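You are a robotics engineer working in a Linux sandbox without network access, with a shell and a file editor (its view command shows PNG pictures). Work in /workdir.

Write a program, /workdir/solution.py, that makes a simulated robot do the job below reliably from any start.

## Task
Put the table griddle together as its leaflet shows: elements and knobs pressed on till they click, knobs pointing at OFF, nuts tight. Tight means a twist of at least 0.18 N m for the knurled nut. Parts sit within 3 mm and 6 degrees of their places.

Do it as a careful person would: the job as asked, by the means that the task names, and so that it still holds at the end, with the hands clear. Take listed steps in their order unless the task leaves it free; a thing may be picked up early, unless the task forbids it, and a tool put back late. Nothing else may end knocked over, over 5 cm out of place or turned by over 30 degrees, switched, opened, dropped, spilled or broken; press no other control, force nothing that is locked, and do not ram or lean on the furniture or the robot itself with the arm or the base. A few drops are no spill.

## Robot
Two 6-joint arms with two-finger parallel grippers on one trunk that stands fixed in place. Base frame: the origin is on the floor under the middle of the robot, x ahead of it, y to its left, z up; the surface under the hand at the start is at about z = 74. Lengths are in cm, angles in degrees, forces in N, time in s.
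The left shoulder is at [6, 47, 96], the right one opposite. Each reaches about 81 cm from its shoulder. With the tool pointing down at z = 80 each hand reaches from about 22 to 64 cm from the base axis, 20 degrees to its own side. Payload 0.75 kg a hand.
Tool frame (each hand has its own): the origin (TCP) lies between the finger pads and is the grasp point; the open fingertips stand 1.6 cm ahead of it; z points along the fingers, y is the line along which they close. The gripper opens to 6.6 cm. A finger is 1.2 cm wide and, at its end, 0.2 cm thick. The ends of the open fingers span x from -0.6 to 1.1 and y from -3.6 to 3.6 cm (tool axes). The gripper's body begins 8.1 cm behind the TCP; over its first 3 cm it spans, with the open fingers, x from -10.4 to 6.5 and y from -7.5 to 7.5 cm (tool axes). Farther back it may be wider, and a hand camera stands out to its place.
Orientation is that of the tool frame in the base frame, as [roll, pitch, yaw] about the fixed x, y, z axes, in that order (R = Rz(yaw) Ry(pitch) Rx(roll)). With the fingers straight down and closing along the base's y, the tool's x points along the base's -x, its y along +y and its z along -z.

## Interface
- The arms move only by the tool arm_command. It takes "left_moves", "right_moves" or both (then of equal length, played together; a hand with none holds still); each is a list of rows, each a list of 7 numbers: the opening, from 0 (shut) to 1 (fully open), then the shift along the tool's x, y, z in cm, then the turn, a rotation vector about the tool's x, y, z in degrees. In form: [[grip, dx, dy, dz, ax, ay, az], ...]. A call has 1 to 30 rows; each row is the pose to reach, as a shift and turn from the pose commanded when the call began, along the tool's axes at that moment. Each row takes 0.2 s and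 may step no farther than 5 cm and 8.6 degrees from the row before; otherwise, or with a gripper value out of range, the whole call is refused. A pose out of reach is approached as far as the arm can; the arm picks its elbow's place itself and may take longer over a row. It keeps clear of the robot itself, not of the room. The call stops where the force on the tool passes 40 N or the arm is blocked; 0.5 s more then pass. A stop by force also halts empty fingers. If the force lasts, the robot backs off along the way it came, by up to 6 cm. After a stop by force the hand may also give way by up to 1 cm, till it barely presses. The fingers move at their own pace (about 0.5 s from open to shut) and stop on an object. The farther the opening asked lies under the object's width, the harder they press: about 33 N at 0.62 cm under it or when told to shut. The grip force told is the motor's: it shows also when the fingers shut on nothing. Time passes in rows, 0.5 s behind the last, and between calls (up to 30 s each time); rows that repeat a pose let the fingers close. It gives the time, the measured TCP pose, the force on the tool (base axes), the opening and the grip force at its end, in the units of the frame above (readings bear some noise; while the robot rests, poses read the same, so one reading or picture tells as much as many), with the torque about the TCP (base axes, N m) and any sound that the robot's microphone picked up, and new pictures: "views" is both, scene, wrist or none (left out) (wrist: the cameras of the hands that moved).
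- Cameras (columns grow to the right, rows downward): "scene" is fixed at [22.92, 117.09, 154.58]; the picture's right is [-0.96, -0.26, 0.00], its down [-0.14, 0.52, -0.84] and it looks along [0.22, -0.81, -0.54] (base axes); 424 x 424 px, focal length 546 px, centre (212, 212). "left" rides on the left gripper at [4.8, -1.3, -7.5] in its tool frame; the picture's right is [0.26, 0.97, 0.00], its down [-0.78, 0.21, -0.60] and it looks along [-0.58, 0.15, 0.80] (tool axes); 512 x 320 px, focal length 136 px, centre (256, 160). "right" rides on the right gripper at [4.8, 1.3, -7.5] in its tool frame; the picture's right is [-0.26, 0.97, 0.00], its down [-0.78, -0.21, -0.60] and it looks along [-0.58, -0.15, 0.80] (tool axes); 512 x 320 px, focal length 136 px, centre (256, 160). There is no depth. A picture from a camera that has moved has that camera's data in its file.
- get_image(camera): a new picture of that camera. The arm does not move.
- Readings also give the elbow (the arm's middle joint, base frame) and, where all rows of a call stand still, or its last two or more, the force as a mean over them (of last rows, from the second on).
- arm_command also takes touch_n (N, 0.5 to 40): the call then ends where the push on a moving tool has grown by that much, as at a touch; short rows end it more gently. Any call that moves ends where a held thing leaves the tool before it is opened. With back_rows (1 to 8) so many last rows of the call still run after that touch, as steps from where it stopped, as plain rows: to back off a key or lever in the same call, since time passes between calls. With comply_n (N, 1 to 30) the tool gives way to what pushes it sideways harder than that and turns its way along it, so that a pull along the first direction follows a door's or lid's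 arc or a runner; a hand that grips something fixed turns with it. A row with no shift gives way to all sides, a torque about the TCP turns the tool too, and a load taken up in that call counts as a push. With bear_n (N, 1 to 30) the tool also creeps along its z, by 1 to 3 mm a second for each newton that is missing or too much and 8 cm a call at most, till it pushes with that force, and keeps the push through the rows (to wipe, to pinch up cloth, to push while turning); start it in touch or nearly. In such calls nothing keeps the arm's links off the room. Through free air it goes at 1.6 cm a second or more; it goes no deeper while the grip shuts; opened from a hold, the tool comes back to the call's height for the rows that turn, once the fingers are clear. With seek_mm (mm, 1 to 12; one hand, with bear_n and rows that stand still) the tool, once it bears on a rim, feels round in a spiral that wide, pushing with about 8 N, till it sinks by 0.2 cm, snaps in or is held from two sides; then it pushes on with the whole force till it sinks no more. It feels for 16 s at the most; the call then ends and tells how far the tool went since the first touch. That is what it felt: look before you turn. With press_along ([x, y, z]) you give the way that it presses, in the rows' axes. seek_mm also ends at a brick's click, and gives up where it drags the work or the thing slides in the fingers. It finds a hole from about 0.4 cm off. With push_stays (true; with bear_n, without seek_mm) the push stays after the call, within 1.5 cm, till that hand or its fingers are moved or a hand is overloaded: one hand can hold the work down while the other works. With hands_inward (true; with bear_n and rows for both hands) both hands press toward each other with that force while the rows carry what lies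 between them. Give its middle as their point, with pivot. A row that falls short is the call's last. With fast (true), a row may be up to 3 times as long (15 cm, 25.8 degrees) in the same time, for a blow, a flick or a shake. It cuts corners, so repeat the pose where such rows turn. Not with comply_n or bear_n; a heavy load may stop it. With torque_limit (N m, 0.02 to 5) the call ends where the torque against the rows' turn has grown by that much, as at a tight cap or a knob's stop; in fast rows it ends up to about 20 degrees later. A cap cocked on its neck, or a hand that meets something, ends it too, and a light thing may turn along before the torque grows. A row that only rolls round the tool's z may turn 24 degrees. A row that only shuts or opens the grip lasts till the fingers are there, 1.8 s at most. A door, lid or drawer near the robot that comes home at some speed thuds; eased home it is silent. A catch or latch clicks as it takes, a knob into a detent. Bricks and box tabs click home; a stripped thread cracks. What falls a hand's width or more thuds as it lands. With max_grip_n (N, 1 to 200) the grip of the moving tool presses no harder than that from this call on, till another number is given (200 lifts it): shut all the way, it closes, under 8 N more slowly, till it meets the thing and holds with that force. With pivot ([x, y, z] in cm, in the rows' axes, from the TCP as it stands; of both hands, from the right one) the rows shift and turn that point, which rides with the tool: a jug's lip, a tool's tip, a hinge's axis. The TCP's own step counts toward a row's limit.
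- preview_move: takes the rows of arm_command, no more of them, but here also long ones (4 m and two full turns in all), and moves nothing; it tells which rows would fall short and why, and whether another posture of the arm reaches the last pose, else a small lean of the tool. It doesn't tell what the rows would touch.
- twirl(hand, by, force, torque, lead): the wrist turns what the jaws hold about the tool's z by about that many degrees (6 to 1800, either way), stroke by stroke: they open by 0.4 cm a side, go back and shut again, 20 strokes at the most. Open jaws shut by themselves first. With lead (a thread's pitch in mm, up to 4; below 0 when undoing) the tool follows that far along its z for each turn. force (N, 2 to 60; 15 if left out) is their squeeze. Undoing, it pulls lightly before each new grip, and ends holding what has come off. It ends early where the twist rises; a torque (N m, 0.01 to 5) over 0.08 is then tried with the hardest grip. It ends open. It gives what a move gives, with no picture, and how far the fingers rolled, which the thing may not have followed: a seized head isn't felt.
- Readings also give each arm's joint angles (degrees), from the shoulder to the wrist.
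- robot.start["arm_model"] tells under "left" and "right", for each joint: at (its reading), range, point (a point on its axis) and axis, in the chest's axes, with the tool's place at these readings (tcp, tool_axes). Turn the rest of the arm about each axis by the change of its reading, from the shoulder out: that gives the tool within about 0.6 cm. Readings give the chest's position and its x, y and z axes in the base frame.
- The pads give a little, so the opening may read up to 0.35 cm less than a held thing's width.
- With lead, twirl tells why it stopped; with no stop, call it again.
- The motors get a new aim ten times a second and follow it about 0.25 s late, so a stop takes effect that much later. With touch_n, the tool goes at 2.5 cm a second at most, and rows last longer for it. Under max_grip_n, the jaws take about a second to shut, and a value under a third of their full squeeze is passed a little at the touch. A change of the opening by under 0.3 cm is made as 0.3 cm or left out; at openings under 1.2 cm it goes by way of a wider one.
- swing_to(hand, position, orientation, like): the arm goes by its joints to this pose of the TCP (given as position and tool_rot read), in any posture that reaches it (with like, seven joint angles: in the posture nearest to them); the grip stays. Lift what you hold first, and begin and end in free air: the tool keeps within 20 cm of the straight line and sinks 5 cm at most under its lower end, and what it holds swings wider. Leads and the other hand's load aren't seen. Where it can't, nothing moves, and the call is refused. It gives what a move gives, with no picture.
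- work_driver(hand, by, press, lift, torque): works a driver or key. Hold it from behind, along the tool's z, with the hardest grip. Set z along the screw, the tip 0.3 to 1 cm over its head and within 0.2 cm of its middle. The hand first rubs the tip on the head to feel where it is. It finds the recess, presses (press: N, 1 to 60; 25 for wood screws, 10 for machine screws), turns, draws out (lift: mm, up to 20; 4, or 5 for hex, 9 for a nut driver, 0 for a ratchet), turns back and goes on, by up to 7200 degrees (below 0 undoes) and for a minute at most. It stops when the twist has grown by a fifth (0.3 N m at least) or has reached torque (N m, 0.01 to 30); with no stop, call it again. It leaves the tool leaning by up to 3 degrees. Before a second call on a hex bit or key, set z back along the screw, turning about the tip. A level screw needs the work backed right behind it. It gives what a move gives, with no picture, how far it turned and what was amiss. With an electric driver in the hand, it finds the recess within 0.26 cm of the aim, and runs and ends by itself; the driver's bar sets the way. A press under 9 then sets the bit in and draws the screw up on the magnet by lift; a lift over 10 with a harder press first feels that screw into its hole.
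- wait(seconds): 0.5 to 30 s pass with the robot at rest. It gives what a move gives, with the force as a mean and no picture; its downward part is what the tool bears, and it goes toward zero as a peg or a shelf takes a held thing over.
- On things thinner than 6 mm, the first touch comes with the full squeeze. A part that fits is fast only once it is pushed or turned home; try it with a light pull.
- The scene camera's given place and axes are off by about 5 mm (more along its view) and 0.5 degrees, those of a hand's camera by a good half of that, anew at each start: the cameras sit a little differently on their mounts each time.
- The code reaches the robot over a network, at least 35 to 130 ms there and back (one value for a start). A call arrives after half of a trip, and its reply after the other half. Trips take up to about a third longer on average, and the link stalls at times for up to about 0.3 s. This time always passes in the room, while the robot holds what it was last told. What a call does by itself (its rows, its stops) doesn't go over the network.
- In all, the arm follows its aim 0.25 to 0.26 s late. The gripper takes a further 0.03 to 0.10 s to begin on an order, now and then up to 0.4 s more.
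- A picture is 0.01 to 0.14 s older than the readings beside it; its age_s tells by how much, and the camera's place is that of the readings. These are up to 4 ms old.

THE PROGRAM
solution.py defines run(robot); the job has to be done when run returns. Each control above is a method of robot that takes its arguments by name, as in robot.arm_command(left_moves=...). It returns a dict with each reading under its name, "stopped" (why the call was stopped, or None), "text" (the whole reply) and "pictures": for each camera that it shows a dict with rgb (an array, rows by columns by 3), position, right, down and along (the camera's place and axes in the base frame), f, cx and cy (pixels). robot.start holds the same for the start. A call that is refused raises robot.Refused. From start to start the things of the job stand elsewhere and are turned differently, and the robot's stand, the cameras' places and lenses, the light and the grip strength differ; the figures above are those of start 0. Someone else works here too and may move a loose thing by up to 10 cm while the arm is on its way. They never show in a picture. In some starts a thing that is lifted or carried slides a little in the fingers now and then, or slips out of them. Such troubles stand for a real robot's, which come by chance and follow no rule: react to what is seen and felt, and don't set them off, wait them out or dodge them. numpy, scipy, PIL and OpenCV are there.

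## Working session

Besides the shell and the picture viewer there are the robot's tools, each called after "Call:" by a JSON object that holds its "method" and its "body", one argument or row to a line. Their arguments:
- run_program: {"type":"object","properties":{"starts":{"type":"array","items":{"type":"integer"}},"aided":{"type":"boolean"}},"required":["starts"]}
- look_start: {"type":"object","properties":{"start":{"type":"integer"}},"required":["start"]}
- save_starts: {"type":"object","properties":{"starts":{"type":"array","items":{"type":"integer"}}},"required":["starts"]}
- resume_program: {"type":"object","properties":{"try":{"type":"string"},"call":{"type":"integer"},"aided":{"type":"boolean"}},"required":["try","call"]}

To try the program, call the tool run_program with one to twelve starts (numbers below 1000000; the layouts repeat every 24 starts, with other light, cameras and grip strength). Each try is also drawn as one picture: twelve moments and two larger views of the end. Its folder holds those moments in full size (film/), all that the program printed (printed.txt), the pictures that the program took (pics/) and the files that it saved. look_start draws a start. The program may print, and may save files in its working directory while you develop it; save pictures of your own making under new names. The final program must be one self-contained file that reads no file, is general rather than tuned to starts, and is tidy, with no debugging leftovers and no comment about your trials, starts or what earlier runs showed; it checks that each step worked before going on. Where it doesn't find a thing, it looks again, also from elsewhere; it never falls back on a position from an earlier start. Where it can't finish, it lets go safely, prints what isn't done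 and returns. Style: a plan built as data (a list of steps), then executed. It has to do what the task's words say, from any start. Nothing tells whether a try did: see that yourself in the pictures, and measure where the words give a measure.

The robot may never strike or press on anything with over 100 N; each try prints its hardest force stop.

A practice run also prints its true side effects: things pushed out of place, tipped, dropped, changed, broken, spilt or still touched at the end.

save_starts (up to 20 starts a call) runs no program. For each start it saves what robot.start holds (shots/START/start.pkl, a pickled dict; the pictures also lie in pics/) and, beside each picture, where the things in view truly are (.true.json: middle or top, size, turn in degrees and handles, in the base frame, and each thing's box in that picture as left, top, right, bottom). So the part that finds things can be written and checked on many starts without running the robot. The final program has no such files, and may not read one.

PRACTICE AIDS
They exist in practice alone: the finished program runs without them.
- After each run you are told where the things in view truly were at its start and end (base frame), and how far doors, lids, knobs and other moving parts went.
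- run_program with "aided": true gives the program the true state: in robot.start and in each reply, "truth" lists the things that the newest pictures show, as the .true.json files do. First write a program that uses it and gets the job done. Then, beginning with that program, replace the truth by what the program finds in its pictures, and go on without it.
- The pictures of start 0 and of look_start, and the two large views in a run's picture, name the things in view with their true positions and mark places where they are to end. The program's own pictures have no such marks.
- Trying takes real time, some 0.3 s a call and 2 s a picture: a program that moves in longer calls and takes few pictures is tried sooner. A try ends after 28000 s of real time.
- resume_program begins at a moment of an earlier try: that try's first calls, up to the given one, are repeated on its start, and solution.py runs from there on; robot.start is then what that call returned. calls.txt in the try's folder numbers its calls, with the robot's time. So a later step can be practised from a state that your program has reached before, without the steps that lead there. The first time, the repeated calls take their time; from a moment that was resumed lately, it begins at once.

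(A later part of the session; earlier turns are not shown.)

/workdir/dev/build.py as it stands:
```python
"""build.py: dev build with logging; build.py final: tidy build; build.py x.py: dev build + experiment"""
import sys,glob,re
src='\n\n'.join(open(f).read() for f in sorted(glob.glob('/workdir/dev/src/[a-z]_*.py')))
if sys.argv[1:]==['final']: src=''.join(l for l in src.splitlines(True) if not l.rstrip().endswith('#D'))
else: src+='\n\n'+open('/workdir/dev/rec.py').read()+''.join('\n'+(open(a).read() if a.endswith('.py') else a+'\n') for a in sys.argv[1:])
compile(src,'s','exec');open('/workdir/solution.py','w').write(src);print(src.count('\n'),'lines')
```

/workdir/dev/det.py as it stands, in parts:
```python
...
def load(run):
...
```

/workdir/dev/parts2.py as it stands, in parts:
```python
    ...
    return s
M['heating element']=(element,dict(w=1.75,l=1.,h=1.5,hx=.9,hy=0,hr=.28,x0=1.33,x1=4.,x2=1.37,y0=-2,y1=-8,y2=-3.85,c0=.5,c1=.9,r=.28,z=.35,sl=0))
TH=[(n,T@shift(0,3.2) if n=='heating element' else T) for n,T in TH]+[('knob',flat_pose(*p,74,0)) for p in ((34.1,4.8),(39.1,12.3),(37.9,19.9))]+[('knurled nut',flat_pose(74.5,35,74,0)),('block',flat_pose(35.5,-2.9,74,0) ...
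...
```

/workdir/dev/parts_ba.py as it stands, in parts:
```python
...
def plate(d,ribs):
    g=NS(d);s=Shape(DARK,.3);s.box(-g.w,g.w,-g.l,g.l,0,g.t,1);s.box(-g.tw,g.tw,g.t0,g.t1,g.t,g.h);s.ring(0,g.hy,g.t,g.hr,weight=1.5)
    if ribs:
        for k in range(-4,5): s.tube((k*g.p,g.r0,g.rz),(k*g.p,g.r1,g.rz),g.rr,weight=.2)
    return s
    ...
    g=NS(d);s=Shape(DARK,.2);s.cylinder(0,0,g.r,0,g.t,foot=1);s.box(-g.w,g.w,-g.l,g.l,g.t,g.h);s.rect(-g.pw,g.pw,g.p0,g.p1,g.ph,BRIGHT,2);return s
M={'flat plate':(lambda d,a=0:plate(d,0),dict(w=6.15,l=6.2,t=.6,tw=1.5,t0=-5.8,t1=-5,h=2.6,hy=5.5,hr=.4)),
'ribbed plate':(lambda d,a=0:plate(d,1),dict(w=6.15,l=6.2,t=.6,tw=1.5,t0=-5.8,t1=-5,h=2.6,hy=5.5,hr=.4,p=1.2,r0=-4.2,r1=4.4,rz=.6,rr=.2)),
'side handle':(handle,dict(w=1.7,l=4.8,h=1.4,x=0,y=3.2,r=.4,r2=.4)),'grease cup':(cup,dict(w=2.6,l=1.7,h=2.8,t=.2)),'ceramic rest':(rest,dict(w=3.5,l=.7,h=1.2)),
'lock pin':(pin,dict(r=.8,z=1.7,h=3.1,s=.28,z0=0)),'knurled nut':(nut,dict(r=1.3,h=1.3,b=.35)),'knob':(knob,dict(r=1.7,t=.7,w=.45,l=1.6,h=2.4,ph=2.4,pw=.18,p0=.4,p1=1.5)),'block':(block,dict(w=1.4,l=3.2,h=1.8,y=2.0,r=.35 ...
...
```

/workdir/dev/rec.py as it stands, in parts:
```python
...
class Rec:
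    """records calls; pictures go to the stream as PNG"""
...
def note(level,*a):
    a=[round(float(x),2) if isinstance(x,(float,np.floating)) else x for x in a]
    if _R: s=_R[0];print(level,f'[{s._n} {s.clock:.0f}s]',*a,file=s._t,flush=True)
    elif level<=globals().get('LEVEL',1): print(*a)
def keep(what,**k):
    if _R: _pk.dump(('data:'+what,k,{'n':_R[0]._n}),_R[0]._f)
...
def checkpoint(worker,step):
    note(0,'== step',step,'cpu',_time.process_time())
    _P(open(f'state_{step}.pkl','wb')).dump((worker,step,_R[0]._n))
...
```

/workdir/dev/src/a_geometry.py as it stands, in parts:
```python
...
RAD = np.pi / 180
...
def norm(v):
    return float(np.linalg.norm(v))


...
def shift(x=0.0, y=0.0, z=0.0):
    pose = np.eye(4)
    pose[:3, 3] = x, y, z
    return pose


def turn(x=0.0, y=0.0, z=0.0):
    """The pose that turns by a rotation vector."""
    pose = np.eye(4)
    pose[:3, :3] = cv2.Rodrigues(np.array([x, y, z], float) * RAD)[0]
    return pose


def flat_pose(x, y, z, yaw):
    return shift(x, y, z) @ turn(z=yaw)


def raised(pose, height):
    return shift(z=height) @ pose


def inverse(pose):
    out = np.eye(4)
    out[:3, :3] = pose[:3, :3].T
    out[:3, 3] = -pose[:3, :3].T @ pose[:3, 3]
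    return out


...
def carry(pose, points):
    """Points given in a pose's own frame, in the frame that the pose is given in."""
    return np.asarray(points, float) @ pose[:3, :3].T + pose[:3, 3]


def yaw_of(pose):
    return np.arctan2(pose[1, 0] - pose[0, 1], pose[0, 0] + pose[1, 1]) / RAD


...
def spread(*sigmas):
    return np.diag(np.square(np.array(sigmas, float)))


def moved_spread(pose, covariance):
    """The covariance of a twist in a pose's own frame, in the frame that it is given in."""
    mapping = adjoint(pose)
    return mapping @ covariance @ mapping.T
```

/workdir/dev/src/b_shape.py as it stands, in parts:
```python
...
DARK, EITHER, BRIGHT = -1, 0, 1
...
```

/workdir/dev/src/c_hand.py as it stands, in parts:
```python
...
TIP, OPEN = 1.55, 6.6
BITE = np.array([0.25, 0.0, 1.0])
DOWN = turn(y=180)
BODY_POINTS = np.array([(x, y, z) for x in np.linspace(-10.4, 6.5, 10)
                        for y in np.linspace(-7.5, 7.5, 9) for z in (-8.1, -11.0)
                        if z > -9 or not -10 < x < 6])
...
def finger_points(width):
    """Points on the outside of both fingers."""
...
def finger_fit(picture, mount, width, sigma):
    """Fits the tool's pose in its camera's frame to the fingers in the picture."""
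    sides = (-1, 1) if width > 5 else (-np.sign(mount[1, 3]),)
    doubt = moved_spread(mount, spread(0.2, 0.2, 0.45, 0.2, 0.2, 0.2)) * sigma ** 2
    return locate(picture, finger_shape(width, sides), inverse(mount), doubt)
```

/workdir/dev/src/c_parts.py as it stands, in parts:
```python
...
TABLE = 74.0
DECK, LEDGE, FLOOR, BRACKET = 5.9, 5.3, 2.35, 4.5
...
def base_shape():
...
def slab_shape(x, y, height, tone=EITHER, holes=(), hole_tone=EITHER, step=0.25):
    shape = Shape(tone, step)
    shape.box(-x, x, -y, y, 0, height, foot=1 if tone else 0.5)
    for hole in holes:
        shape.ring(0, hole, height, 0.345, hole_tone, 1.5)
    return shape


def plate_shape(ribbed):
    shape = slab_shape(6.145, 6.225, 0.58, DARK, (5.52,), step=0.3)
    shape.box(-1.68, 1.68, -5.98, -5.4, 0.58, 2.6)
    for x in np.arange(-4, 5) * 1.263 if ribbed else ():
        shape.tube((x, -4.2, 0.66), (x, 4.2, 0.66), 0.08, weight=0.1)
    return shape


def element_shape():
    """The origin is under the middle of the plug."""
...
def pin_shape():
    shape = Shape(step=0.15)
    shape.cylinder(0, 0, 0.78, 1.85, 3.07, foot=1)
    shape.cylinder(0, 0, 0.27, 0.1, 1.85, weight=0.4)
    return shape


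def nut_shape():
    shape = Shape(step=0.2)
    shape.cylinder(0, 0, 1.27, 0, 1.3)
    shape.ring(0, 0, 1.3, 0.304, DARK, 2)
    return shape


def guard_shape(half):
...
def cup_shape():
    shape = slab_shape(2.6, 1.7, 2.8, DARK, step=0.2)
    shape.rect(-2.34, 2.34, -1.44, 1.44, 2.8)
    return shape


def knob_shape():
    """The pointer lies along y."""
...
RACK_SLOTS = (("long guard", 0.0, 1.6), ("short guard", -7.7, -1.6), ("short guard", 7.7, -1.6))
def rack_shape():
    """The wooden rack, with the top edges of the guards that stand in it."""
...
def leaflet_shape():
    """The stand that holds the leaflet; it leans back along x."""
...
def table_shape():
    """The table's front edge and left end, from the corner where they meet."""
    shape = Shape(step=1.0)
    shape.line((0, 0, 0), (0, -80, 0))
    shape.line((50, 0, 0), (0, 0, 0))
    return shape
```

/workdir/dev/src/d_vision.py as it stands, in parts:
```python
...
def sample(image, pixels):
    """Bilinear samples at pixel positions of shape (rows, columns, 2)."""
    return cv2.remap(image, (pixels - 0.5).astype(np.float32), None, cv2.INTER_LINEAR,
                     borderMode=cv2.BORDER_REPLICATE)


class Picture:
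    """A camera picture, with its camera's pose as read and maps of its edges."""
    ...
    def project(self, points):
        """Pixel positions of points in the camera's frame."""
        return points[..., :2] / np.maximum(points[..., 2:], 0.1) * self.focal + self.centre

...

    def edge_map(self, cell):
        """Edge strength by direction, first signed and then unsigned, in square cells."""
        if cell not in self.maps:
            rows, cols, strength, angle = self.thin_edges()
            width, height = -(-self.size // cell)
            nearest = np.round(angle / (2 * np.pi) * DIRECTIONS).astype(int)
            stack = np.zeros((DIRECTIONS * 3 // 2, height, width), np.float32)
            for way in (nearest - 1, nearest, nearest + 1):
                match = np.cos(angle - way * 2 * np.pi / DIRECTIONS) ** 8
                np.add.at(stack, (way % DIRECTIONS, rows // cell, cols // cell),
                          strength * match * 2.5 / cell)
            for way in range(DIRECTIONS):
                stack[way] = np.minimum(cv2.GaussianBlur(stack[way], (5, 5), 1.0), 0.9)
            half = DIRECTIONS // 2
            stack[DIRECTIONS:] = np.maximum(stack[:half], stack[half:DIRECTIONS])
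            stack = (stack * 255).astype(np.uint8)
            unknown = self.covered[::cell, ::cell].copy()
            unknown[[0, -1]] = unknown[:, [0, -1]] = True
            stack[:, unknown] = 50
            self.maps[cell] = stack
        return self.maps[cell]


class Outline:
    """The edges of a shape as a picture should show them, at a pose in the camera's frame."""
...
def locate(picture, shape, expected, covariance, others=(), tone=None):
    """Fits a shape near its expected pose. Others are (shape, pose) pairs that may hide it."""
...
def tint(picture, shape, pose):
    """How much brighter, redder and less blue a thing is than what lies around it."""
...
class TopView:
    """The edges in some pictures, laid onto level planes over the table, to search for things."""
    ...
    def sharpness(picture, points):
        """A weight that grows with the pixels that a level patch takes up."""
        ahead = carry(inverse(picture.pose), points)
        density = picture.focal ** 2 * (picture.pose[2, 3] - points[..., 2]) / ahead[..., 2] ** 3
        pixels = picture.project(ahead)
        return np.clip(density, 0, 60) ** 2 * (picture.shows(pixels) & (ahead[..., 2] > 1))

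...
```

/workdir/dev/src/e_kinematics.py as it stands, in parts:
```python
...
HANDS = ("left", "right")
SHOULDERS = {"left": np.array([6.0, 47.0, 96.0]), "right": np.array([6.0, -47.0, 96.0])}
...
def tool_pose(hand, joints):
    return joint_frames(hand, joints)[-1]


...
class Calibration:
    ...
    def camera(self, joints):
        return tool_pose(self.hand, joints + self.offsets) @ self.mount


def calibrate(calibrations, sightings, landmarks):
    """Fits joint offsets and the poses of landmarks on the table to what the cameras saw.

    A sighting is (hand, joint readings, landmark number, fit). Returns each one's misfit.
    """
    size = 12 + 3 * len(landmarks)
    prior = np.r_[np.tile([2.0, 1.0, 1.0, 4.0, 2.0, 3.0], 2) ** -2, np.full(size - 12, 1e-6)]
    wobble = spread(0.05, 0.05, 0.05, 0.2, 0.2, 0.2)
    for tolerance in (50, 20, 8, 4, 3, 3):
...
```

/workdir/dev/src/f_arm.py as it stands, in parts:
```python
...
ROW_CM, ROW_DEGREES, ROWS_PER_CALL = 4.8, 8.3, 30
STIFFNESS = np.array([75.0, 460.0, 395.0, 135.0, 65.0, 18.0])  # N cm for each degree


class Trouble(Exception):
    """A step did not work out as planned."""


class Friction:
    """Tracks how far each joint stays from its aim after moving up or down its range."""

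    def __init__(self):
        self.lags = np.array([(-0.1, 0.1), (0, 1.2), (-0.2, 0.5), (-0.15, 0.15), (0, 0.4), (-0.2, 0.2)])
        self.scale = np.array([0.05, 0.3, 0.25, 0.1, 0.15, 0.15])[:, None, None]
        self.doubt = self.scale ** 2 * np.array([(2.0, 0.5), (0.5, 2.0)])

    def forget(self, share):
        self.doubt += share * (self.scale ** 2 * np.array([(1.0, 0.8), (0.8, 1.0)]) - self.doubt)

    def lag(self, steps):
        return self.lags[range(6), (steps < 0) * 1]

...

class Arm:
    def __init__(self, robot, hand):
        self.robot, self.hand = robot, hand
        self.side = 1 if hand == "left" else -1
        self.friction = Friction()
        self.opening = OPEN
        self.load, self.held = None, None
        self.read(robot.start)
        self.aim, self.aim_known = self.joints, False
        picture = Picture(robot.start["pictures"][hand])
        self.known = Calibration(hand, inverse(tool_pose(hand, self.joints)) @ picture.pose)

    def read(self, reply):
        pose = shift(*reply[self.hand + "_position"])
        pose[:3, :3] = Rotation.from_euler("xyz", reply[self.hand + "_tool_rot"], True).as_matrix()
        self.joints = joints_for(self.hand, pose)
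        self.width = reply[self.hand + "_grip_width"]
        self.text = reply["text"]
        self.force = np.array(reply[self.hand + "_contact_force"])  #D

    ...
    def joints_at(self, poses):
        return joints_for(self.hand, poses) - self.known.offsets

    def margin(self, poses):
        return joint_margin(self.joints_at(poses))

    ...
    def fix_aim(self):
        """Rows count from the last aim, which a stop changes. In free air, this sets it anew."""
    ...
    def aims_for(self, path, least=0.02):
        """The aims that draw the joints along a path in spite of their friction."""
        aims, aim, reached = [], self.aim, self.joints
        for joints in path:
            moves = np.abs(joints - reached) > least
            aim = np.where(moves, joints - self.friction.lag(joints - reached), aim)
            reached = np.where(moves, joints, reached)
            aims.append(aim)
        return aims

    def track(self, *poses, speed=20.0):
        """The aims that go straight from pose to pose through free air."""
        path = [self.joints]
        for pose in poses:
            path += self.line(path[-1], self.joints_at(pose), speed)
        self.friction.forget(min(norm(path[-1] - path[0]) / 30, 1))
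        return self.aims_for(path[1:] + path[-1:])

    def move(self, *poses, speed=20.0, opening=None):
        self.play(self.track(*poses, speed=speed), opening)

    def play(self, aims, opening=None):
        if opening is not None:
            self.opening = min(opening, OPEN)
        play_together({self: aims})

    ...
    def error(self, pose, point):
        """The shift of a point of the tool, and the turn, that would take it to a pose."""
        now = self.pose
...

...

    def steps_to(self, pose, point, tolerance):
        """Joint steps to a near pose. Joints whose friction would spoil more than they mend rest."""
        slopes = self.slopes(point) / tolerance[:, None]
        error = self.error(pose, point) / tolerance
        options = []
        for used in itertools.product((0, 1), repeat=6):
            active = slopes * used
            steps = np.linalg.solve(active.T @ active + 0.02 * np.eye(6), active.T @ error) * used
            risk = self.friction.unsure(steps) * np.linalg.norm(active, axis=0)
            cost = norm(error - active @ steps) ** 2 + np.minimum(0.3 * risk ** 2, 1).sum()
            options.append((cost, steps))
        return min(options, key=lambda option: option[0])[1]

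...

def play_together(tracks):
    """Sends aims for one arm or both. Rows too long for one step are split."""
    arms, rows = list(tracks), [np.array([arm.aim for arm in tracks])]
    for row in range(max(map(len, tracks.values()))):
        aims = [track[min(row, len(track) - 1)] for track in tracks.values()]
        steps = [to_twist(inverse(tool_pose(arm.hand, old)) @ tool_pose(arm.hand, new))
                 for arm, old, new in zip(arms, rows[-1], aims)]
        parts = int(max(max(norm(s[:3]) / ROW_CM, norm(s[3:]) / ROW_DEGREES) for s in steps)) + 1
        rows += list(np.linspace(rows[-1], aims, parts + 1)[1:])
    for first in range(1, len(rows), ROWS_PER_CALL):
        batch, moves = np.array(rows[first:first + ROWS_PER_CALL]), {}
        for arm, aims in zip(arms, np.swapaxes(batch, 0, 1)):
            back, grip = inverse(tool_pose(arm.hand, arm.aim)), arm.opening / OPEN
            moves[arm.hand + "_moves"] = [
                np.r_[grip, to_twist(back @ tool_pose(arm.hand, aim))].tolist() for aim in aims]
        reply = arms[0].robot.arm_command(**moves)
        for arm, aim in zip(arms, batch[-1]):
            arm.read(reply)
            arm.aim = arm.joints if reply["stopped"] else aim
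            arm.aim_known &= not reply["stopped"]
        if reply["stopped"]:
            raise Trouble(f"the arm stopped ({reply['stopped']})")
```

```bash
cd /workdir/dev; cat > ed.py <<'E'
def sub(f,a,b):
    f='/workdir/dev/src/'+f;s=open(f).read(); assert s.count(a)==1,(f,a,s.count(a)); open(f,'w').write(s.replace(a,b))
def cut(f,a,z,b):
    """replace from the start of a up to (not including) z; z None: to the end"""
    f='/workdir/dev/src/'+f;s=open(f).read(); assert s.count(a)==1,(f,a,s.count(a)); i=s.index(a);j=s.index(z,i+1) if z else len(s);open(f,'w').write(s[:i]+b+s[j:])
E
python - <<'E'
from ed import *
cut('f_arm.py','class Friction','class Arm','')
sub('f_arm.py','''# N cm for each degree
''','''# N cm for each degree

# Friction leaves each joint about this far from its aim after it moved up or down its range.
LAGS = np.array([(-0.13, 0.4, 0.2, -0.12, -0.16, -0.13), (0.13, 1.9, 0.7, 0.17, 0.36, 0.13)])
RUN_UP = np.array([0.3, 0.0, 0.6, 0.4, 0.3, 0.4])
''')
sub('f_arm.py','self.friction = Friction()','self.lags = LAGS.copy()')
sub('f_arm.py','joints - self.friction.lag(joints - reached), aim)','joints - np.where(joints > reached, *self.lags), aim)')
sub('f_arm.py','''        self.friction.forget(min(norm(path[-1] - path[0]) / 30, 1))
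''','')
cut('f_arm.py','    def steps_to','def play_together','''    def downward(self, point):
        """The joint steps that lower a point of the tool by one cm while the elbow rests."""
        slopes = self.slopes(point) * np.c_[[1, 1, 1, 0.02, 0.02, 0.1]] * (1, 1, 0, 1, 1, 1)
        return -np.linalg.pinv(slopes, 1e-5)[:, 2]

    def approach(self, pose, point=BITE, clear=0.0, beyond=0.0):
        """Comes down on a pose precisely: every joint takes a run-up and slows down.

        Over the last clear cm the way is straight down. Beyond is for feeling what lies there.
        """
        goal, down = self.joints_at(pose), self.downward(point)
        ways = np.where(down < -0.02, -1, 1)
        path = [self.joints - down * max(clear + 0.6 + self.error(pose, point)[2], 0)]
        for left in (1, 1, 0.65, 0.4, 0.2, 0.07, 0):
            path.append(goal - down * (clear + 0.7 * left) - ways * RUN_UP * left)
        for left in np.linspace(1, 0, int(np.ceil((clear + beyond) / 0.22)) + 1)[1:]:
            path.append(goal + down * (beyond - (clear + beyond) * left ** 1.4))
        self.play(self.aims_for(path, 0.0))
        if not beyond:
            slot = (ways < 0) * 1, range(6)
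            self.lags[slot] += 0.35 * np.clip(self.joints - self.aim - self.lags[slot], -0.6, 0.6)
        note(3, "approach", self.error(pose, point), "lag", self.joints - self.aim, "F", self.force)  #D

    def ramp(self, steps, rows):
        """Moves the aims on by some steps, evenly."""
        self.play(list(np.linspace(self.aim, self.aim + steps, rows + 1)[1:]))


''')
E
cat > src/g_kinds.py <<'E'
# --------------------------------------------------------------------------------------
# The kinds of things: how each is recognised, gripped and fitted.
# --------------------------------------------------------------------------------------

ANY = (-9, 9)


@dataclass
class Grip:
    """The tool's pose in a thing's frame. A skewed grip turns the thing as it closes."""
    pose: np.ndarray
    width: float
    cost: float
    skew: float = 0.0

    @property
    def opening(self):
        angle = abs(self.skew) * RAD
        return min(self.width / np.cos(angle) + 2.2 * np.tan(angle) + 1.3, OPEN)


@dataclass(eq=False)
class Kind:
    shape: Shape
    period: float = 360.0       # the turn after which it looks the same; 0 if it is round
    sure: float = 0.55          # a fit of this quality leaves no doubt
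    tints: tuple = (ANY,) * 3   # the ranges of its tint
    bites: tuple = ()           # x, y, height of the fingertips, yaw, width, cost
    lean: float = 48.0          # how far the tool may lean in a grip
    entry: float = 0.0          # how far above its seat it first meets the base
    key: tuple = (0, 0, 0)      # the point that has to meet its place best
    play: float = 0.08          # how far off it may be and still go in

    def yaws(self):
        return np.arange(0, 360, self.period or 20)

    def grips(self, skews=(0,)):
        grips, tips = [], np.array([(-0.4, 0, TIP), (0.9, 0, TIP)])
        for (x, y, height, yaw, width, cost), side, lean, skew in itertools.product(
                self.bites, (0, 180) if self.period else self.yaws(),
                np.arange(-self.lean, self.lean + 1, 6), skews if self.period else (0,)):
            pose = flat_pose(x, y, 0, yaw + side + skew) @ turn(y=lean) @ DOWN @ shift(*-BITE)
            pose = raised(pose, height - carry(pose, tips)[:, 2].min())
            grips.append(Grip(pose, width, cost + (lean / 24) ** 2 + abs(skew) / 6, skew))
        return grips


def rest_shape():
    shape = slab_shape(3.5, 0.7, 1.17, step=0.2)
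    shape.samples[shape.samples[:, 2] > 1.16, 7] = BRIGHT
    return shape


def plate_kind(ribbed):
    return Kind(plate_shape(ribbed), 360, 0.58, ((-9, -0.1), ANY, ANY),
                [(0, -5.69, 0.95, 0, 0.6, 0)], 36, DECK - LEDGE)


def guard_kind(half):
    return Kind(guard_shape(half), 180, 0.5, lean=36, entry=0.9, play=0.06,
                bites=[(x, 0, 4.6, 0, 0.27, abs(x) / 4) for x in (0, -3, 3)])


KINDS = {
    "base": Kind(base_shape()),
    "leaflet": Kind(leaflet_shape()),
    "rack": Kind(rack_shape(), 360, 0.47),
    "flat plate": plate_kind(False),
    "ribbed plate": plate_kind(True),
    "heating element": Kind(element_shape(), 360, 0.62, ((-9, 0), ANY, ANY),
                            [(0, 0.1, 0.45, 90, 3.6, 0)], 42, 0.65, play=0.06),
    "side handle": Kind(slab_shape(1.7, 4.8, 1.4, DARK, (-3.2, 0, 3.2)), 180, 0.56,
                        ((-9, -0.2), (0.12, 9), ANY),
                        [(0, y, 0.65, 90, 3.4, abs(y)) for y in (0, -2.5, 2.5)], 48, 2.5, play=0.06),
    "grease cup": Kind(cup_shape(), 180, 0.56, ((-9, -0.2), ANY, ANY),
                       [(0, 0, 1.75, 0, 3.4, 0), (0, 0, 1.75, 90, 5.2, 0.5)], 42, 1.4),
    "pin block": Kind(slab_shape(1.38, 3.2, 2.1, EITHER, (-2, 2), DARK), 180, 0.6,
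                      ((-0.4, 0.5), (0.1, 9), (0.15, 9)),
                      [(0, y, 0.9, 90, 2.76, abs(y) / 2) for y in (0, -1.5, 1.5)]),
    "ceramic rest": Kind(rest_shape(), 180, 0.6, ((0.12, 9), (-0.12, 0.12), (-0.15, 0.15)),
                         [(x, 0, 0.45, 0, 1.4, abs(x) / 2) for x in (0, -2, 2)], 48, 0.25, play=0.15),
    "knob": Kind(knob_shape(), 360, 0.53, ((-9, -0.3), ANY, ANY),
                 [(0, 0, 1.2, 90, 0.9, 0), (0, 0, 1.2, 0, 3.13, 0.7)], 42, 0.9, play=0.06),
    "lock pin": Kind(pin_shape(), 0, 0.54, (ANY, ANY, (0.2, 9)),
                     [(0, 0, 1.95, 0, 1.56, 0)], 48, 1.85),
    "knurled nut": Kind(nut_shape(), 0, 0.52, (ANY, (-0.2, 0.2), (-0.25, 0.25)),
                        [(0, 0, 0.35, 0, 2.54, 0)], 48, 1.1, play=0.06),
    "short guard": guard_kind(6.0),
    "long guard": guard_kind(12.5),
}

# What the table holds besides the base and the guards in their rack; one plate is ribbed.
INVENTORY = {"rack": 1, "flat plate": 2, "heating element": 2, "side handle": 2, "grease cup": 1,
             "pin block": 1, "ceramic rest": 2, "knob": 3, "lock pin": 2, "knurled nut": 2}
E
cat > src/h_world.py <<'E'
# --------------------------------------------------------------------------------------
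# What is known about the table and the things on it.
# --------------------------------------------------------------------------------------


@dataclass(eq=False)
class Thing:
    name: str
    pose: np.ndarray
    seat: np.ndarray = None     # its pose in the base's frame, once it is fitted
    home: np.ndarray = None     # where it stood before it was moved out of the way

    @property
    def kind(self):
        return KINDS[self.name]

    def covers(self, points, margin):
        """Whether points lie over the thing's outline, grown by a margin."""
        outline = self.kind.shape.samples[:, :2]
        inside = carry(inverse(self.pose), points)[..., :2]
        return ((inside > outline.min(axis=0) - margin)
                & (inside < outline.max(axis=0) + margin)).all(axis=-1)


class Relief:
    """The height of everything on the table, shrunk or grown sideways by several margins."""
    CELL, LOW, SIZE = 0.25, np.array([0.0, -80.0]), (420, 640)

    def __init__(self, things):
        heights = np.full(self.SIZE, TABLE, np.float32)
        hulls = [carry(thing.pose, hull) for thing in things for hull in thing.kind.shape.hulls()]
        for hull in sorted(hulls, key=lambda hull: hull[:, 2].max()):
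            cells = np.round((hull[:, :2] - self.LOW) / self.CELL)[:, ::-1].astype(np.int32)
            cv2.fillConvexPoly(heights, cv2.convexHull(cells), hull[:, 2].max())
        self.maps = {0: heights}

    def depth(self, poses, points, margin):
        """How far the lowest of some points, carried by each pose, lies under the relief."""
        if margin not in self.maps:
            size = 2 * round(abs(margin) / self.CELL) + 1
            disc = cv2.getStructuringElement(cv2.MORPH_ELLIPSE, (size, size))
            self.maps[margin] = (cv2.dilate if margin > 0 else cv2.erode)(self.maps[0], disc)
        points = points @ np.swapaxes(poses[..., :3, :3], -1, -2) + poses[..., None, :3, 3]
        cells = np.round((points[..., :2] - self.LOW) / self.CELL).astype(int)
        cells = np.clip(cells, 0, np.array(self.SIZE) - 1)
        return (self.maps[margin][cells[..., 0], cells[..., 1]] - points[..., 2]).max(axis=-1)


class World:
    def __init__(self):
        self.things = []
        self.corner = None

    def named(self, name):
        return [thing for thing in self.things if thing.name == name]

    @property
    def base(self):
        return self.things[0]

    def put(self, thing, pose):
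        """Notes where a thing is. What is fitted to the base goes along with it."""
        thing.pose = pose
        for other in self.things:
            if thing is self.base and other.seat is not None:
                other.pose = pose @ other.seat

    def relief(self, *without):
        return Relief([thing for thing in self.things if thing not in without])

    def in_work_area(self, points, margin):
        """Whether points are over the part of the table that belongs to this job."""
        x, y, _ = np.moveaxis(carry(inverse(self.corner), points), -1, 0)
        right = max([rack.pose[1, 3] - 6 for rack in self.named("rack")], default=-99)
        return (x > margin) & (x < 60) & (y < -margin) & (points[..., 1] > right + margin)

    def fit(self, picture, thing, doubt, pose=None):
        """Fits a thing to a picture, near the given pose or where it was last seen."""
        back = inverse(picture.pose)
        others = [(other.kind.shape, back @ other.pose) for other in self.things
                  if other is not thing and other.name != "leaflet"]
        pose = thing.pose if pose is None else pose
        return locate(picture, thing.kind.shape, back @ pose, doubt, others)

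    def judge(self, pictures, thing):
        """Refines a guess in the two pictures that show it best; returns the mean quality."""
        kind = thing.kind
        points = carry(thing.pose, kind.shape.samples[::len(kind.shape.samples) // 30, :3])
        pictures = sorted(pictures, key=lambda p: -np.mean(TopView.sharpness(p, points) ** 0.25))[:2]
        large = thing.name in ("flat plate", "ribbed plate", "rack")
        doubt = spread(0.35, 0.35, 0.1, 0.2, 0.2, 4 if large else 10 if kind.period else 0.1)
        step = 90 if "plate" in thing.name else 180 if thing.name in ("knob", "rack") else 360
        low, high = np.array(kind.tints).T
        tints = [tint(p, kind.shape, inverse(p.pose) @ thing.pose) for p in pictures]
        if not any(((low < value) & (value < high)).all() for value in tints):
            return 0.0
        options = [[self.fit(picture, thing, doubt, thing.pose @ turn(z=yaw)) for picture in pictures]
                   for yaw in range(0, 360, step)]
        fits = max(options, key=lambda fits: sum(fit.quality for fit in fits))
        best = np.argmax([fit.quality for fit in fits])
        thing.pose = pictures[best].pose @ fits[best].pose
        for picture in pictures:
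            picture.forget()
        return np.mean([fit.quality for fit in fits])

    def candidates(self, view, name, count):
        """Things of a kind that a top view shows outside the known ones, with their quality."""
        kind, found = KINDS[name], []
        for pose, _ in itertools.islice(
                view.guesses(kind.shape, 90 if "plate" in name else kind.period), 300):
            sure = [thing for quality, thing in found if quality > kind.sure]
            if len(found) >= (count + 1 if len(sure) >= count else count + 6):
                break
            if self.in_work_area(pose[:3, 3], 1) and not any(
                    thing.covers(pose[:3, 3], 0.5) for thing in self.things + sure):
                thing = Thing(name, pose)
                quality = self.judge(view.pictures, thing)
                if quality:
                    found.append((quality, thing))
        note(2, "candidates", name, [(round(float(q), 2), *t.pose[:2, 3].round(1).tolist()) for q, t in found])  #D
        return sorted(found, key=lambda entry: -entry[0])


def ribbing(pictures, plate):
    """How strongly a plate's face is striped at the pitch of the ribs."""
    x, y = np.meshgrid(np.arange(-48, 48) * 1.263 / 12, np.linspace(-3.5, 3.5, 12))
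    points = carry(plate.pose, np.stack([x, y, np.full_like(x, 0.66)], axis=-1))
    strength = 0.0
    for picture in sorted(pictures, key=lambda p: -TopView.sharpness(p, points).min())[:3]:
        face = sample(picture.rgb, picture.project(carry(inverse(picture.pose), points)))
        spectrum = np.abs(np.fft.rfft(np.gradient(np.log(face.mean(axis=(0, 2)) + 8))))
        strength += spectrum[8] + spectrum[16]
    return strength
E
python - <<'E'
from ed import *
sub('d_vision.py','''    def edge_map(self''','''    def forget(self):
        """Frees the memory that the edge maps take."""
        self.maps = {key: value for key, value in self.maps.items() if key == "thin"}

    def edge_map(self''')
E
cat > src/j_survey.py <<'E'
# --------------------------------------------------------------------------------------
# Moving about and looking: calibrating the arms and finding the things.
# --------------------------------------------------------------------------------------

PEEP = 1.3  # the opening at which the fingers hide least
TABLE_VIEWS = ((32, 36), (44, 36), (56, 36), (68, 36), (77, 32), (64, 20), (50, 20), (37, 20), (32, 4))
# Shift of the target from the base's middle, distance, roll, lean outward and sideways.
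BASE_VIEWS = ((-3, 3, 21, 40, 0, 0), (-3, 0, 19, 110, 20, 15), (-3, 5, 21, 40, 35, -15),
              (-4, 0, 19, -20, 10, 18), (-3, 4, 22, -70, 25, -12))


class Surveyor:
    def __init__(self, robot):
        self.robot, self.world = robot, World()
        self.arms = [Arm(robot, hand) for hand in HANDS]

    def other(self, arm):
        return self.arms[arm is self.arms[0]]

    def lift_needed(self, arm, poses, opening, gap):
        """How far poses must be raised for the hand and its load to clear everything by a gap."""
        points = [BODY_POINTS, finger_points(opening)]
        if arm.load:
            points.append(carry(arm.held, arm.load.kind.shape.samples[::3, :3]))
        depth = self.world.relief(arm.load).depth(poses, np.vstack(points), 1.0 if gap < 1 else 2.0)
        return np.maximum(depth + gap, 0)

    def route(self, arm, pose, opening):
        """Poses that lead to a pose: up, across over everything in the way, and down."""
        start = arm.pose
        line = np.array([tool_pose(arm.hand, joints + arm.known.offsets)
                         for joints in arm.line(arm.joints, arm.joints_at(pose), 6)])
        lifts = self.lift_needed(arm, line, max(opening, arm.width), 1.8)
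        if not lifts.any():
            return [pose]
        level = (line[:, 2, 3] + lifts)[lifts > 0].max()
        return [raised(end, max(level - end[2, 3], 0)) for end in (start, pose)] + [pose]

    def park(self, arm):
        pose = shift(30, 48 * arm.side, 98) @ DOWN
        if norm((arm.pose - pose)[:3, 3]) > 4:
            arm.move(*self.route(arm, pose, arm.opening))

    def travel(self, arm, pose, opening=None):
        """Takes a hand to a pose in free air, once the other hand is out of its way."""
        self.park(self.other(arm))
        opening = arm.opening if opening is None else opening
        arm.move(*self.route(arm, pose, opening), speed=14 if arm.load else 20, opening=opening)
        arm.fix_aim()

    def view(self, arm, target, distance, roll=None, lean=0, aside=0):
        """A picture of a point, past the fingers; None if the arm can't get there."""
        bearing = np.arctan2(*(np.array(target) - SHOULDERS[arm.hand])[1::-1]) / RAD
        roll = -bearing - 15 * arm.side if roll is None else roll
        for angle in range(lean, 70, 3):
            pose = (flat_pose(*target, bearing) @ turn(x=aside) @ turn(y=-angle) @ turn(z=roll)
                    @ DOWN @ shift(-3.0, 0, 7.5 - distance))
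            if arm.margin(pose) > 3:
                self.travel(arm, raised(pose, self.lift_needed(arm, pose, PEEP, 2.0)), PEEP)
                return arm.picture()
        return None

    def close_looks(self, point):
        """Two pictures of a point from nearby."""
        arm = min(self.arms, key=lambda arm: norm(point - SHOULDERS[arm.hand]))
        pictures = [self.view(arm, point, 15, roll, lean) for roll, lean in ((0, 0), (60, 20))]
        return [picture for picture in pictures if picture]

    def find_cameras(self):
        """Finds from the open fingers where each camera truly sits on its hand."""
        for arm in self.arms:
            arm.fix_aim()
            pictures = [arm.picture(masked=False)]
            self.park(arm)
            pictures.append(arm.picture(masked=False))
            arm.move(flat_pose(44, 28 * arm.side, 94, -15 * arm.side) @ DOWN)
            pictures.append(arm.picture(masked=False))
            fits = [finger_fit(picture, arm.known.mount, arm.width, 1.2) for picture in pictures]
            note(1, "mount", [(round(f.quality, 2), inverse(f.pose)[:3, 3]) for f in fits])  #D
            arm.known.mount = inverse(max(fits, key=lambda fit: fit.quality).pose)

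    def find_base(self):
        """Finds the base roughly, in the scene picture or else in the hands' pictures."""
        shape, found = KINDS["base"].shape, []
        for arm, x, y in [(None, 0, 0)] + [(arm, x, y * arm.side) for x, y in ((50, 8), (56, -4), (40, 16))
                                           for arm in self.arms]:
            if arm:
                picture = self.view(arm, (x, y, TABLE + DECK), 28)
            else:
                picture = Picture(self.robot.get_image(camera="scene")["pictures"]["scene"])
            guesses = TopView([picture], 0.6, (20, -50), (95, 50)).guesses(shape, 360)
            for (pose, _), yaw in itertools.product(itertools.islice(guesses, 2), (0, 180)):
                fit = locate(picture, shape, inverse(picture.pose) @ pose @ turn(z=yaw),
                             spread(1, 1, 0.6, *[2 if arm else 0.5] * 2, 3))
                found.append((fit.quality, picture.pose @ fit.pose))
            quality, pose = max(found, key=lambda entry: entry[0])
            note(1, "base", quality, pose[:3, 3], yaw_of(pose))  #D
            if quality > 0.57:
                self.world.things = [Thing("base", flat_pose(*pose[:2, 3], TABLE, yaw_of(pose)))]
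                return
        raise Trouble("the base was not found")

    def calibrate(self, pictures, landmarks, scale):
        """Corrects the joint readings so that all pictures agree on where the landmarks stand."""
        known, sightings = {arm.hand: arm.known for arm in self.arms}, []
        for picture in pictures:
            for number, thing in enumerate(landmarks):
                expected = inverse(picture.pose) @ thing.pose
                if (norm(expected[:3, 3]) < 42
                        and Outline(picture, thing.kind.shape, expected).share > (0.8 if number else 0.3)):
                    wrist = inverse(known[picture.hand].mount @ expected) @ shift(z=-10)
                    doubt = moved_spread(wrist, spread(0.9, 0.9, 0.6, 2.5, 2.5, 3)) * scale ** 2
                    fit = self.world.fit(picture, thing, doubt)
                    if fit.quality > 0.6:
                        sightings.append((picture.hand, picture.joints, number, fit))
            picture.forget()
        poses = [flat_pose(*thing.pose[:2, 3], TABLE, yaw_of(thing.pose)) for thing in landmarks]
        misfits = calibrate(known, sightings, poses)
        for thing, pose in zip(landmarks, poses):
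            self.world.put(thing, pose)
        for picture in pictures:
            picture.pose = known[picture.hand].camera(picture.joints)
        hands = [sighting[0] for sighting, misfit in zip(sightings, misfits) if misfit < 4]
        note(1, "calibrate", len(misfits), [hands.count(h) for h in HANDS], np.median(misfits), *[k.offsets for k in known.values()], poses[0][:2, 3], yaw_of(poses[0]))  #D
        return min(hands.count(hand) for hand in HANDS) >= 3

    def sweep(self, arm, roll=None):
        """Pictures of the table on one arm's side."""
        middle = self.world.base.pose[1, 3]
        pictures = [self.view(arm, (x, middle + y * arm.side, TABLE), 27, roll) for x, y in TABLE_VIEWS]
        return [picture for picture in pictures if picture]

    def find_surroundings(self, pictures):
        world, view = self.world, TopView(pictures, 0.8, (10, -66), (100, 75))
        world.corner = next(view.guesses(table_shape(), 24))[0]
        stands = (pose for pose, _ in view.guesses(KINDS["leaflet"].shape, 24)
                  if pose[0, 3] > world.base.pose[0, 3] + 11 and abs(pose[1, 3] - world.base.pose[1, 3]) < 15)
        world.things += [Thing("leaflet", pose) for pose in itertools.islice(stands, 1)]
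        note(1, "corner", world.corner[:2, 3], yaw_of(world.corner), "leaflet", (world.things[-1].pose - world.corner)[:2, 3], yaw_of(world.things[-1].pose))  #D

    def find(self, view, name, count):
        """Adds up to so many things of a kind. Doubtful ones are looked at from nearby."""
        found = []
        for quality, thing in self.world.candidates(view, name, count):
            if len(found) < count and not any(other.covers(thing.pose[:3, 3], 0) for other in found):
                if 0.28 < quality < thing.kind.sure:
                    quality = self.world.judge(self.close_looks(thing.pose[:3, 3]), thing)
                    note(1, "close look", name, quality, thing.pose[:2, 3])  #D
                if quality > thing.kind.sure:
                    found.append(thing)
                    self.world.things.append(thing)
        return found

    def survey(self):
        """Calibrates the arms and finds all the parts."""
        world, pictures = self.world, []
        self.find_cameras()
        self.find_base()
        for arm in self.arms[::-1]:
            pictures += self.sweep(arm)
            for x, y, distance, roll, lean, aside in BASE_VIEWS:
                target = world.base.pose[:3, 3] + (x, y * arm.side, DECK)
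                pictures.append(self.view(arm, target, distance, roll * arm.side, lean, aside * arm.side))
        pictures = [picture for picture in pictures if picture]
        if not [self.calibrate(pictures, [world.base], scale) for scale in (1.0, 0.25)][-1]:
            raise Trouble("the hands' cameras do not agree on where the base is")
        self.find_surroundings(pictures)
        for roll in (70, -70, None):
            view = TopView(pictures)
            for name, count in INVENTORY.items():
                if len(world.named(name)) < count:
                    self.find(view, name, count - len(world.named(name)))
            missing = [name for name, count in INVENTORY.items() if len(world.named(name)) < count]
            if not missing or roll is None:
                break
            pictures += [picture for arm in self.arms for picture in self.sweep(arm, roll)]
        if missing:
            raise Trouble("not found: " + ", ".join(missing))
        note(1, "ribbing", [ribbing(pictures, plate) for plate in world.named("flat plate")])  #D
        max(world.named("flat plate"), key=lambda plate: ribbing(pictures, plate)).name = "ribbed plate"
        self.calibrate(pictures, [thing for thing in world.things if thing.name in (
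            "base", "flat plate", "ribbed plate", "heating element", "side handle")], 0.2)
        for thing in world.things[1:]:
            if thing.name != "leaflet":
                world.judge(pictures, thing)
        rack = world.named("rack")[0].pose
        world.things += [Thing(name, rack @ shift(x, y, 0.6)) for name, x, y in RACK_SLOTS]
        keep("survey", things=[(t.name, t.pose) for t in world.things], corner=world.corner)  #D
E
cat > x_s.py <<'E'
def run(robot):
    w=Surveyor(Rec(robot))
    try: w.survey()
    finally: checkpoint(w,1)
E
python build.py x_s.py
```

```text
1480 lines
```

Call:
{"method": "run_program", "body": {
  "starts": [12,13,14,15],
  "aided": true
}}

```text
start 12: the program crashed; ended at 93 s after 74 calls; force stops 0; side effects: none; picture: runs/013_start12/film.png
truly, at the start (base frame, cm): griddle base middle [51.5, -0.3, 77.5], turned -92.0 degrees; long splash guard middle [47.1, -35.6, 77.7], turned -5.0 degrees; grease cup middle [28.8, -15.0, 75.4], turned 20.0 degrees; ceramic rest middle [70.3, -30.0, 74.6], turned -112.0 degrees; ribbed plate middle [33.8, 27.3, 75.3], turned -96.0 degrees; lock pin middle [37.3, -15.4, 75.5], turned -166.0 degrees; side handle middle [32.6, 38.3, 74.7], turned -90.0 degrees; short splash guard middle [39.2, -38.2, 77.7], turned -5.0 degrees; ceramic rest middle [37.0, -3.3, 74.6], turned 73.0 degrees; flat plate middle [49.6, 27.7, 75.3], turned -87.0 degrees; lock pin middle [31.4, 8.6, 75.5], turned 84.0 degrees; side handle middle [49.6, 38.8, 74.7], turned -78.0 degrees; short splash guard middle [54.5, -39.5, 77.7], turned -5.0 degrees; heating element middle [30.0, -24.4, 74.7], turned -87.0 degrees; knurled nut middle [69.2, 31.9, 74.6], turned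 131.0 degrees; heating element middle [52.9, -25.6, 74.7], turned -96.0 degrees
truly, at the end (base frame, cm): griddle base middle [51.5, -0.3, 77.5], turned -92.0 degrees; long splash guard middle [47.1, -35.6, 77.7], turned -5.0 degrees; grease cup middle [28.8, -15.0, 75.4], turned 20.0 degrees; ceramic rest middle [70.3, -30.0, 74.6], turned -112.0 degrees; ribbed plate middle [33.8, 27.3, 75.3], turned -96.0 degrees; lock pin middle [37.3, -15.4, 75.5], turned -166.0 degrees; side handle middle [32.6, 38.3, 74.7], turned -90.0 degrees; short splash guard middle [39.2, -38.2, 77.7], turned -5.0 degrees; ceramic rest middle [37.0, -3.3, 74.6], turned 73.0 degrees; flat plate middle [49.6, 27.7, 75.3], turned -87.0 degrees; lock pin middle [31.4, 8.6, 75.5], turned 84.0 degrees; side handle middle [49.6, 38.8, 74.7], turned -78.0 degrees; short splash guard middle [54.5, -39.5, 77.7], turned -5.0 degrees; heating element middle [30.0, -24.4, 74.7], turned -87.0 degrees; knurled nut middle [69.2, 31.9, 74.6], turned 131.0 degrees; heating element middle [52.9, -25.6, 74.7], turned -96.0 degrees
Traceback (most recent call last):
  File "solution.py", line 1479, in run
    try: w.survey()
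         ~~~~~~~~^^
  File "solution.py", line 1415, in survey
    raise Trouble("the hands' cameras do not agree on where the base is")
<run_path>.Trouble: the hands' cameras do not agree on where the base is

start 13: the program crashed; ended at 97 s after 74 calls; force stops 0; side effects: none; picture: runs/013_start13/film.png
truly, at the start (base frame, cm): griddle base middle [54.0, 0.5, 77.5], turned -91.0 degrees; long splash guard middle [53.1, -36.1, 77.7], turned -9.0 degrees; grease cup middle [36.7, -11.5, 75.4], turned 98.0 degrees; ceramic rest middle [54.2, -27.1, 74.6], turned -93.0 degrees; ribbed plate middle [34.4, 26.5, 75.3], turned -83.0 degrees; lock pin middle [56.4, -20.3, 75.5], turned -81.0 degrees; side handle middle [36.9, 37.9, 74.7], turned -89.0 degrees; short splash guard middle [45.0, -38.1, 77.7], turned -9.0 degrees; ceramic rest middle [61.7, -26.0, 74.6], turned -133.0 degrees; flat plate middle [50.2, 26.5, 75.3], turned -87.0 degrees; lock pin middle [27.1, -18.7, 75.5], turned 94.0 degrees; side handle middle [68.9, 37.6, 74.7], turned -30.0 degrees; short splash guard middle [60.2, -40.4, 77.7], turned -9.0 degrees; heating element middle [30.8, -29.0, 74.7], turned -92.0 degrees; knurled nut middle [65.2, 27.7, 74.6], turned 75.0 degrees; heating element middle [46.7, -26.2, 74.7], turned -91.0 degrees
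truly, at the end (base frame, cm): griddle base middle [54.0, 0.5, 77.5], turned -91.0 degrees; long splash guard middle [53.1, -36.1, 77.7], turned -9.0 degrees; grease cup middle [36.7, -11.5, 75.4], turned 98.0 degrees; ceramic rest middle [54.2, -27.1, 74.6], turned -93.0 degrees; ribbed plate middle [34.4, 26.5, 75.3], turned -83.0 degrees; lock pin middle [56.4, -20.3, 75.5], turned -81.0 degrees; side handle middle [36.9, 37.9, 74.7], turned -89.0 degrees; short splash guard middle [45.0, -38.1, 77.7], turned -9.0 degrees; ceramic rest middle [61.7, -26.0, 74.6], turned -133.0 degrees; flat plate middle [50.2, 26.5, 75.3], turned -87.0 degrees; lock pin middle [27.1, -18.7, 75.5], turned 94.0 degrees; side handle middle [68.9, 37.6, 74.7], turned -30.0 degrees; short splash guard middle [60.2, -40.4, 77.7], turned -9.0 degrees; heating element middle [30.8, -29.0, 74.7], turned -92.0 degrees; knurled nut middle [65.2, 27.7, 74.6], turned 75.0 degrees; heating element middle [46.7, -26.2, 74.7], turned -91.0 degrees
Traceback (most recent call last):
  File "solution.py", line 1479, in run
    try: w.survey()
         ~~~~~~~~^^
  File "solution.py", line 1415, in survey
    raise Trouble("the hands' cameras do not agree on where the base is")
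<run_path>.Trouble: the hands' cameras do not agree on where the base is

start 14: the program ran to its end; ended at 86 s after 71 calls; force stops 0; side effects: none; picture: runs/013_start14/film.png
truly, at the start (base frame, cm): griddle base middle [55.2, 4.7, 77.5], turned 96.0 degrees; long splash guard middle [51.2, -32.4, 77.7], turned -3.0 degrees; grease cup middle [35.3, -9.9, 75.4], turned -163.0 degrees; ceramic rest middle [63.0, -25.3, 74.6], turned -30.0 degrees; ribbed plate middle [37.9, 31.9, 75.3], turned 8.0 degrees; lock pin middle [32.8, 10.4, 75.5], turned -60.0 degrees; side handle middle [36.6, 42.9, 74.7], turned -88.0 degrees; short splash guard middle [43.4, -35.3, 77.7], turned -3.0 degrees; ceramic rest middle [69.9, -18.7, 74.6], turned -5.0 degrees; flat plate middle [56.2, 32.4, 75.3], turned -100.0 degrees; lock pin middle [40.8, -2.5, 75.5], turned -123.0 degrees; side handle middle [50.1, 44.3, 74.7], turned -108.0 degrees; short splash guard middle [58.8, -36.0, 77.7], turned -3.0 degrees; heating element middle [36.3, -20.6, 74.7], turned 68.0 degrees; knurled nut middle [72.4, 41.5, 74.6], turned 165.0 degrees; heating element middle [49.3, -22.9, 74.7], turned -82.0 degrees
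truly, at the end (base frame, cm): griddle base middle [55.2, 4.7, 77.5], turned 96.0 degrees; long splash guard middle [51.2, -32.4, 77.7], turned -3.0 degrees; grease cup middle [35.3, -9.9, 75.4], turned -163.0 degrees; ceramic rest middle [63.0, -25.3, 74.6], turned -30.0 degrees; ribbed plate middle [37.9, 31.9, 75.3], turned 8.0 degrees; lock pin middle [32.8, 10.4, 75.5], turned -60.0 degrees; side handle middle [36.6, 42.9, 74.7], turned -88.0 degrees; short splash guard middle [43.4, -35.3, 77.7], turned -3.0 degrees; ceramic rest middle [69.9, -18.7, 74.6], turned -5.0 degrees; flat plate middle [56.2, 32.4, 75.3], turned -100.0 degrees; lock pin middle [40.8, -2.5, 75.5], turned -123.0 degrees; side handle middle [50.1, 44.3, 74.7], turned -108.0 degrees; short splash guard middle [58.8, -36.0, 77.7], turned -3.0 degrees; heating element middle [36.3, -20.6, 74.7], turned 68.0 degrees; knurled nut middle [72.4, 41.5, 74.6], turned 165.0 degrees; heating element middle [49.3, -22.9, 74.7], turned -82.0 degrees

start 15: the program ran to its end; ended at 90 s after 71 calls; force stops 0; side effects: none; picture: runs/013_start15/film.png
truly, at the start (base frame, cm): griddle base middle [56.2, -4.3, 77.5], turned -93.0 degrees; long splash guard middle [54.4, -41.1, 77.7], turned 1.0 degrees; grease cup middle [37.4, -23.1, 75.4], turned 26.0 degrees; ceramic rest middle [63.0, -28.8, 74.6], turned 0.0 degrees; ribbed plate middle [37.9, 22.3, 75.3], turned -91.0 degrees; lock pin middle [40.6, -13.2, 75.5], turned -161.0 degrees; side handle middle [38.4, 35.8, 74.7], turned -90.0 degrees; short splash guard middle [46.7, -44.4, 77.7], turned 1.0 degrees; ceramic rest middle [74.6, -32.8, 74.6], turned 34.0 degrees; flat plate middle [52.3, 22.4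, 75.3], turned 1.0 degrees; lock pin middle [64.1, -25.2, 75.5], turned -39.0 degrees; side handle middle [57.8, 33.7, 74.7], turned -100.0 degrees; short splash guard middle [62.1, -44.2, 77.7], turned 1.0 degrees; heating element middle [38.2, -32.9, 74.7], turned -83.0 degrees; knurled nut middle [69.5, 32.3, 74.6], turned 121.0 degrees; heating element middle [52.0, -31.6, 74.7], turned 94.0 degrees
truly, at the end (base frame, cm): griddle base middle [56.2, -4.3, 77.5], turned -93.0 degrees; long splash guard middle [54.4, -41.1, 77.7], turned 1.0 degrees; grease cup middle [37.4, -23.1, 75.4], turned 26.0 degrees; ceramic rest middle [63.0, -28.8, 74.6], turned 0.0 degrees; ribbed plate middle [37.9, 22.3, 75.3], turned -91.0 degrees; lock pin middle [40.6, -13.2, 75.5], turned -161.0 degrees; side handle middle [38.4, 35.8, 74.7], turned -90.0 degrees; short splash guard middle [46.7, -44.4, 77.7], turned 1.0 degrees; ceramic rest middle [74.6, -32.8, 74.6], turned 34.0 degrees; flat plate middle [52.3, 22.4, 75.3], turned 1.0 degrees; side handle middle [57.8, 33.7, 74.7], turned -100.0 degrees; short splash guard middle [62.1, -44.2, 77.7], turned 1.0 degrees; heating element middle [38.2, -32.9, 74.7], turned -83.0 degrees; knurled nut middle [69.5, 32.3, 74.6], turned 121.0 degrees; heating element middle [52.0, -31.6, 74.7], turned 94.0 degrees; knurled nut middle [68.7, 22.0, 74.6], turned -174.0 degrees
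```

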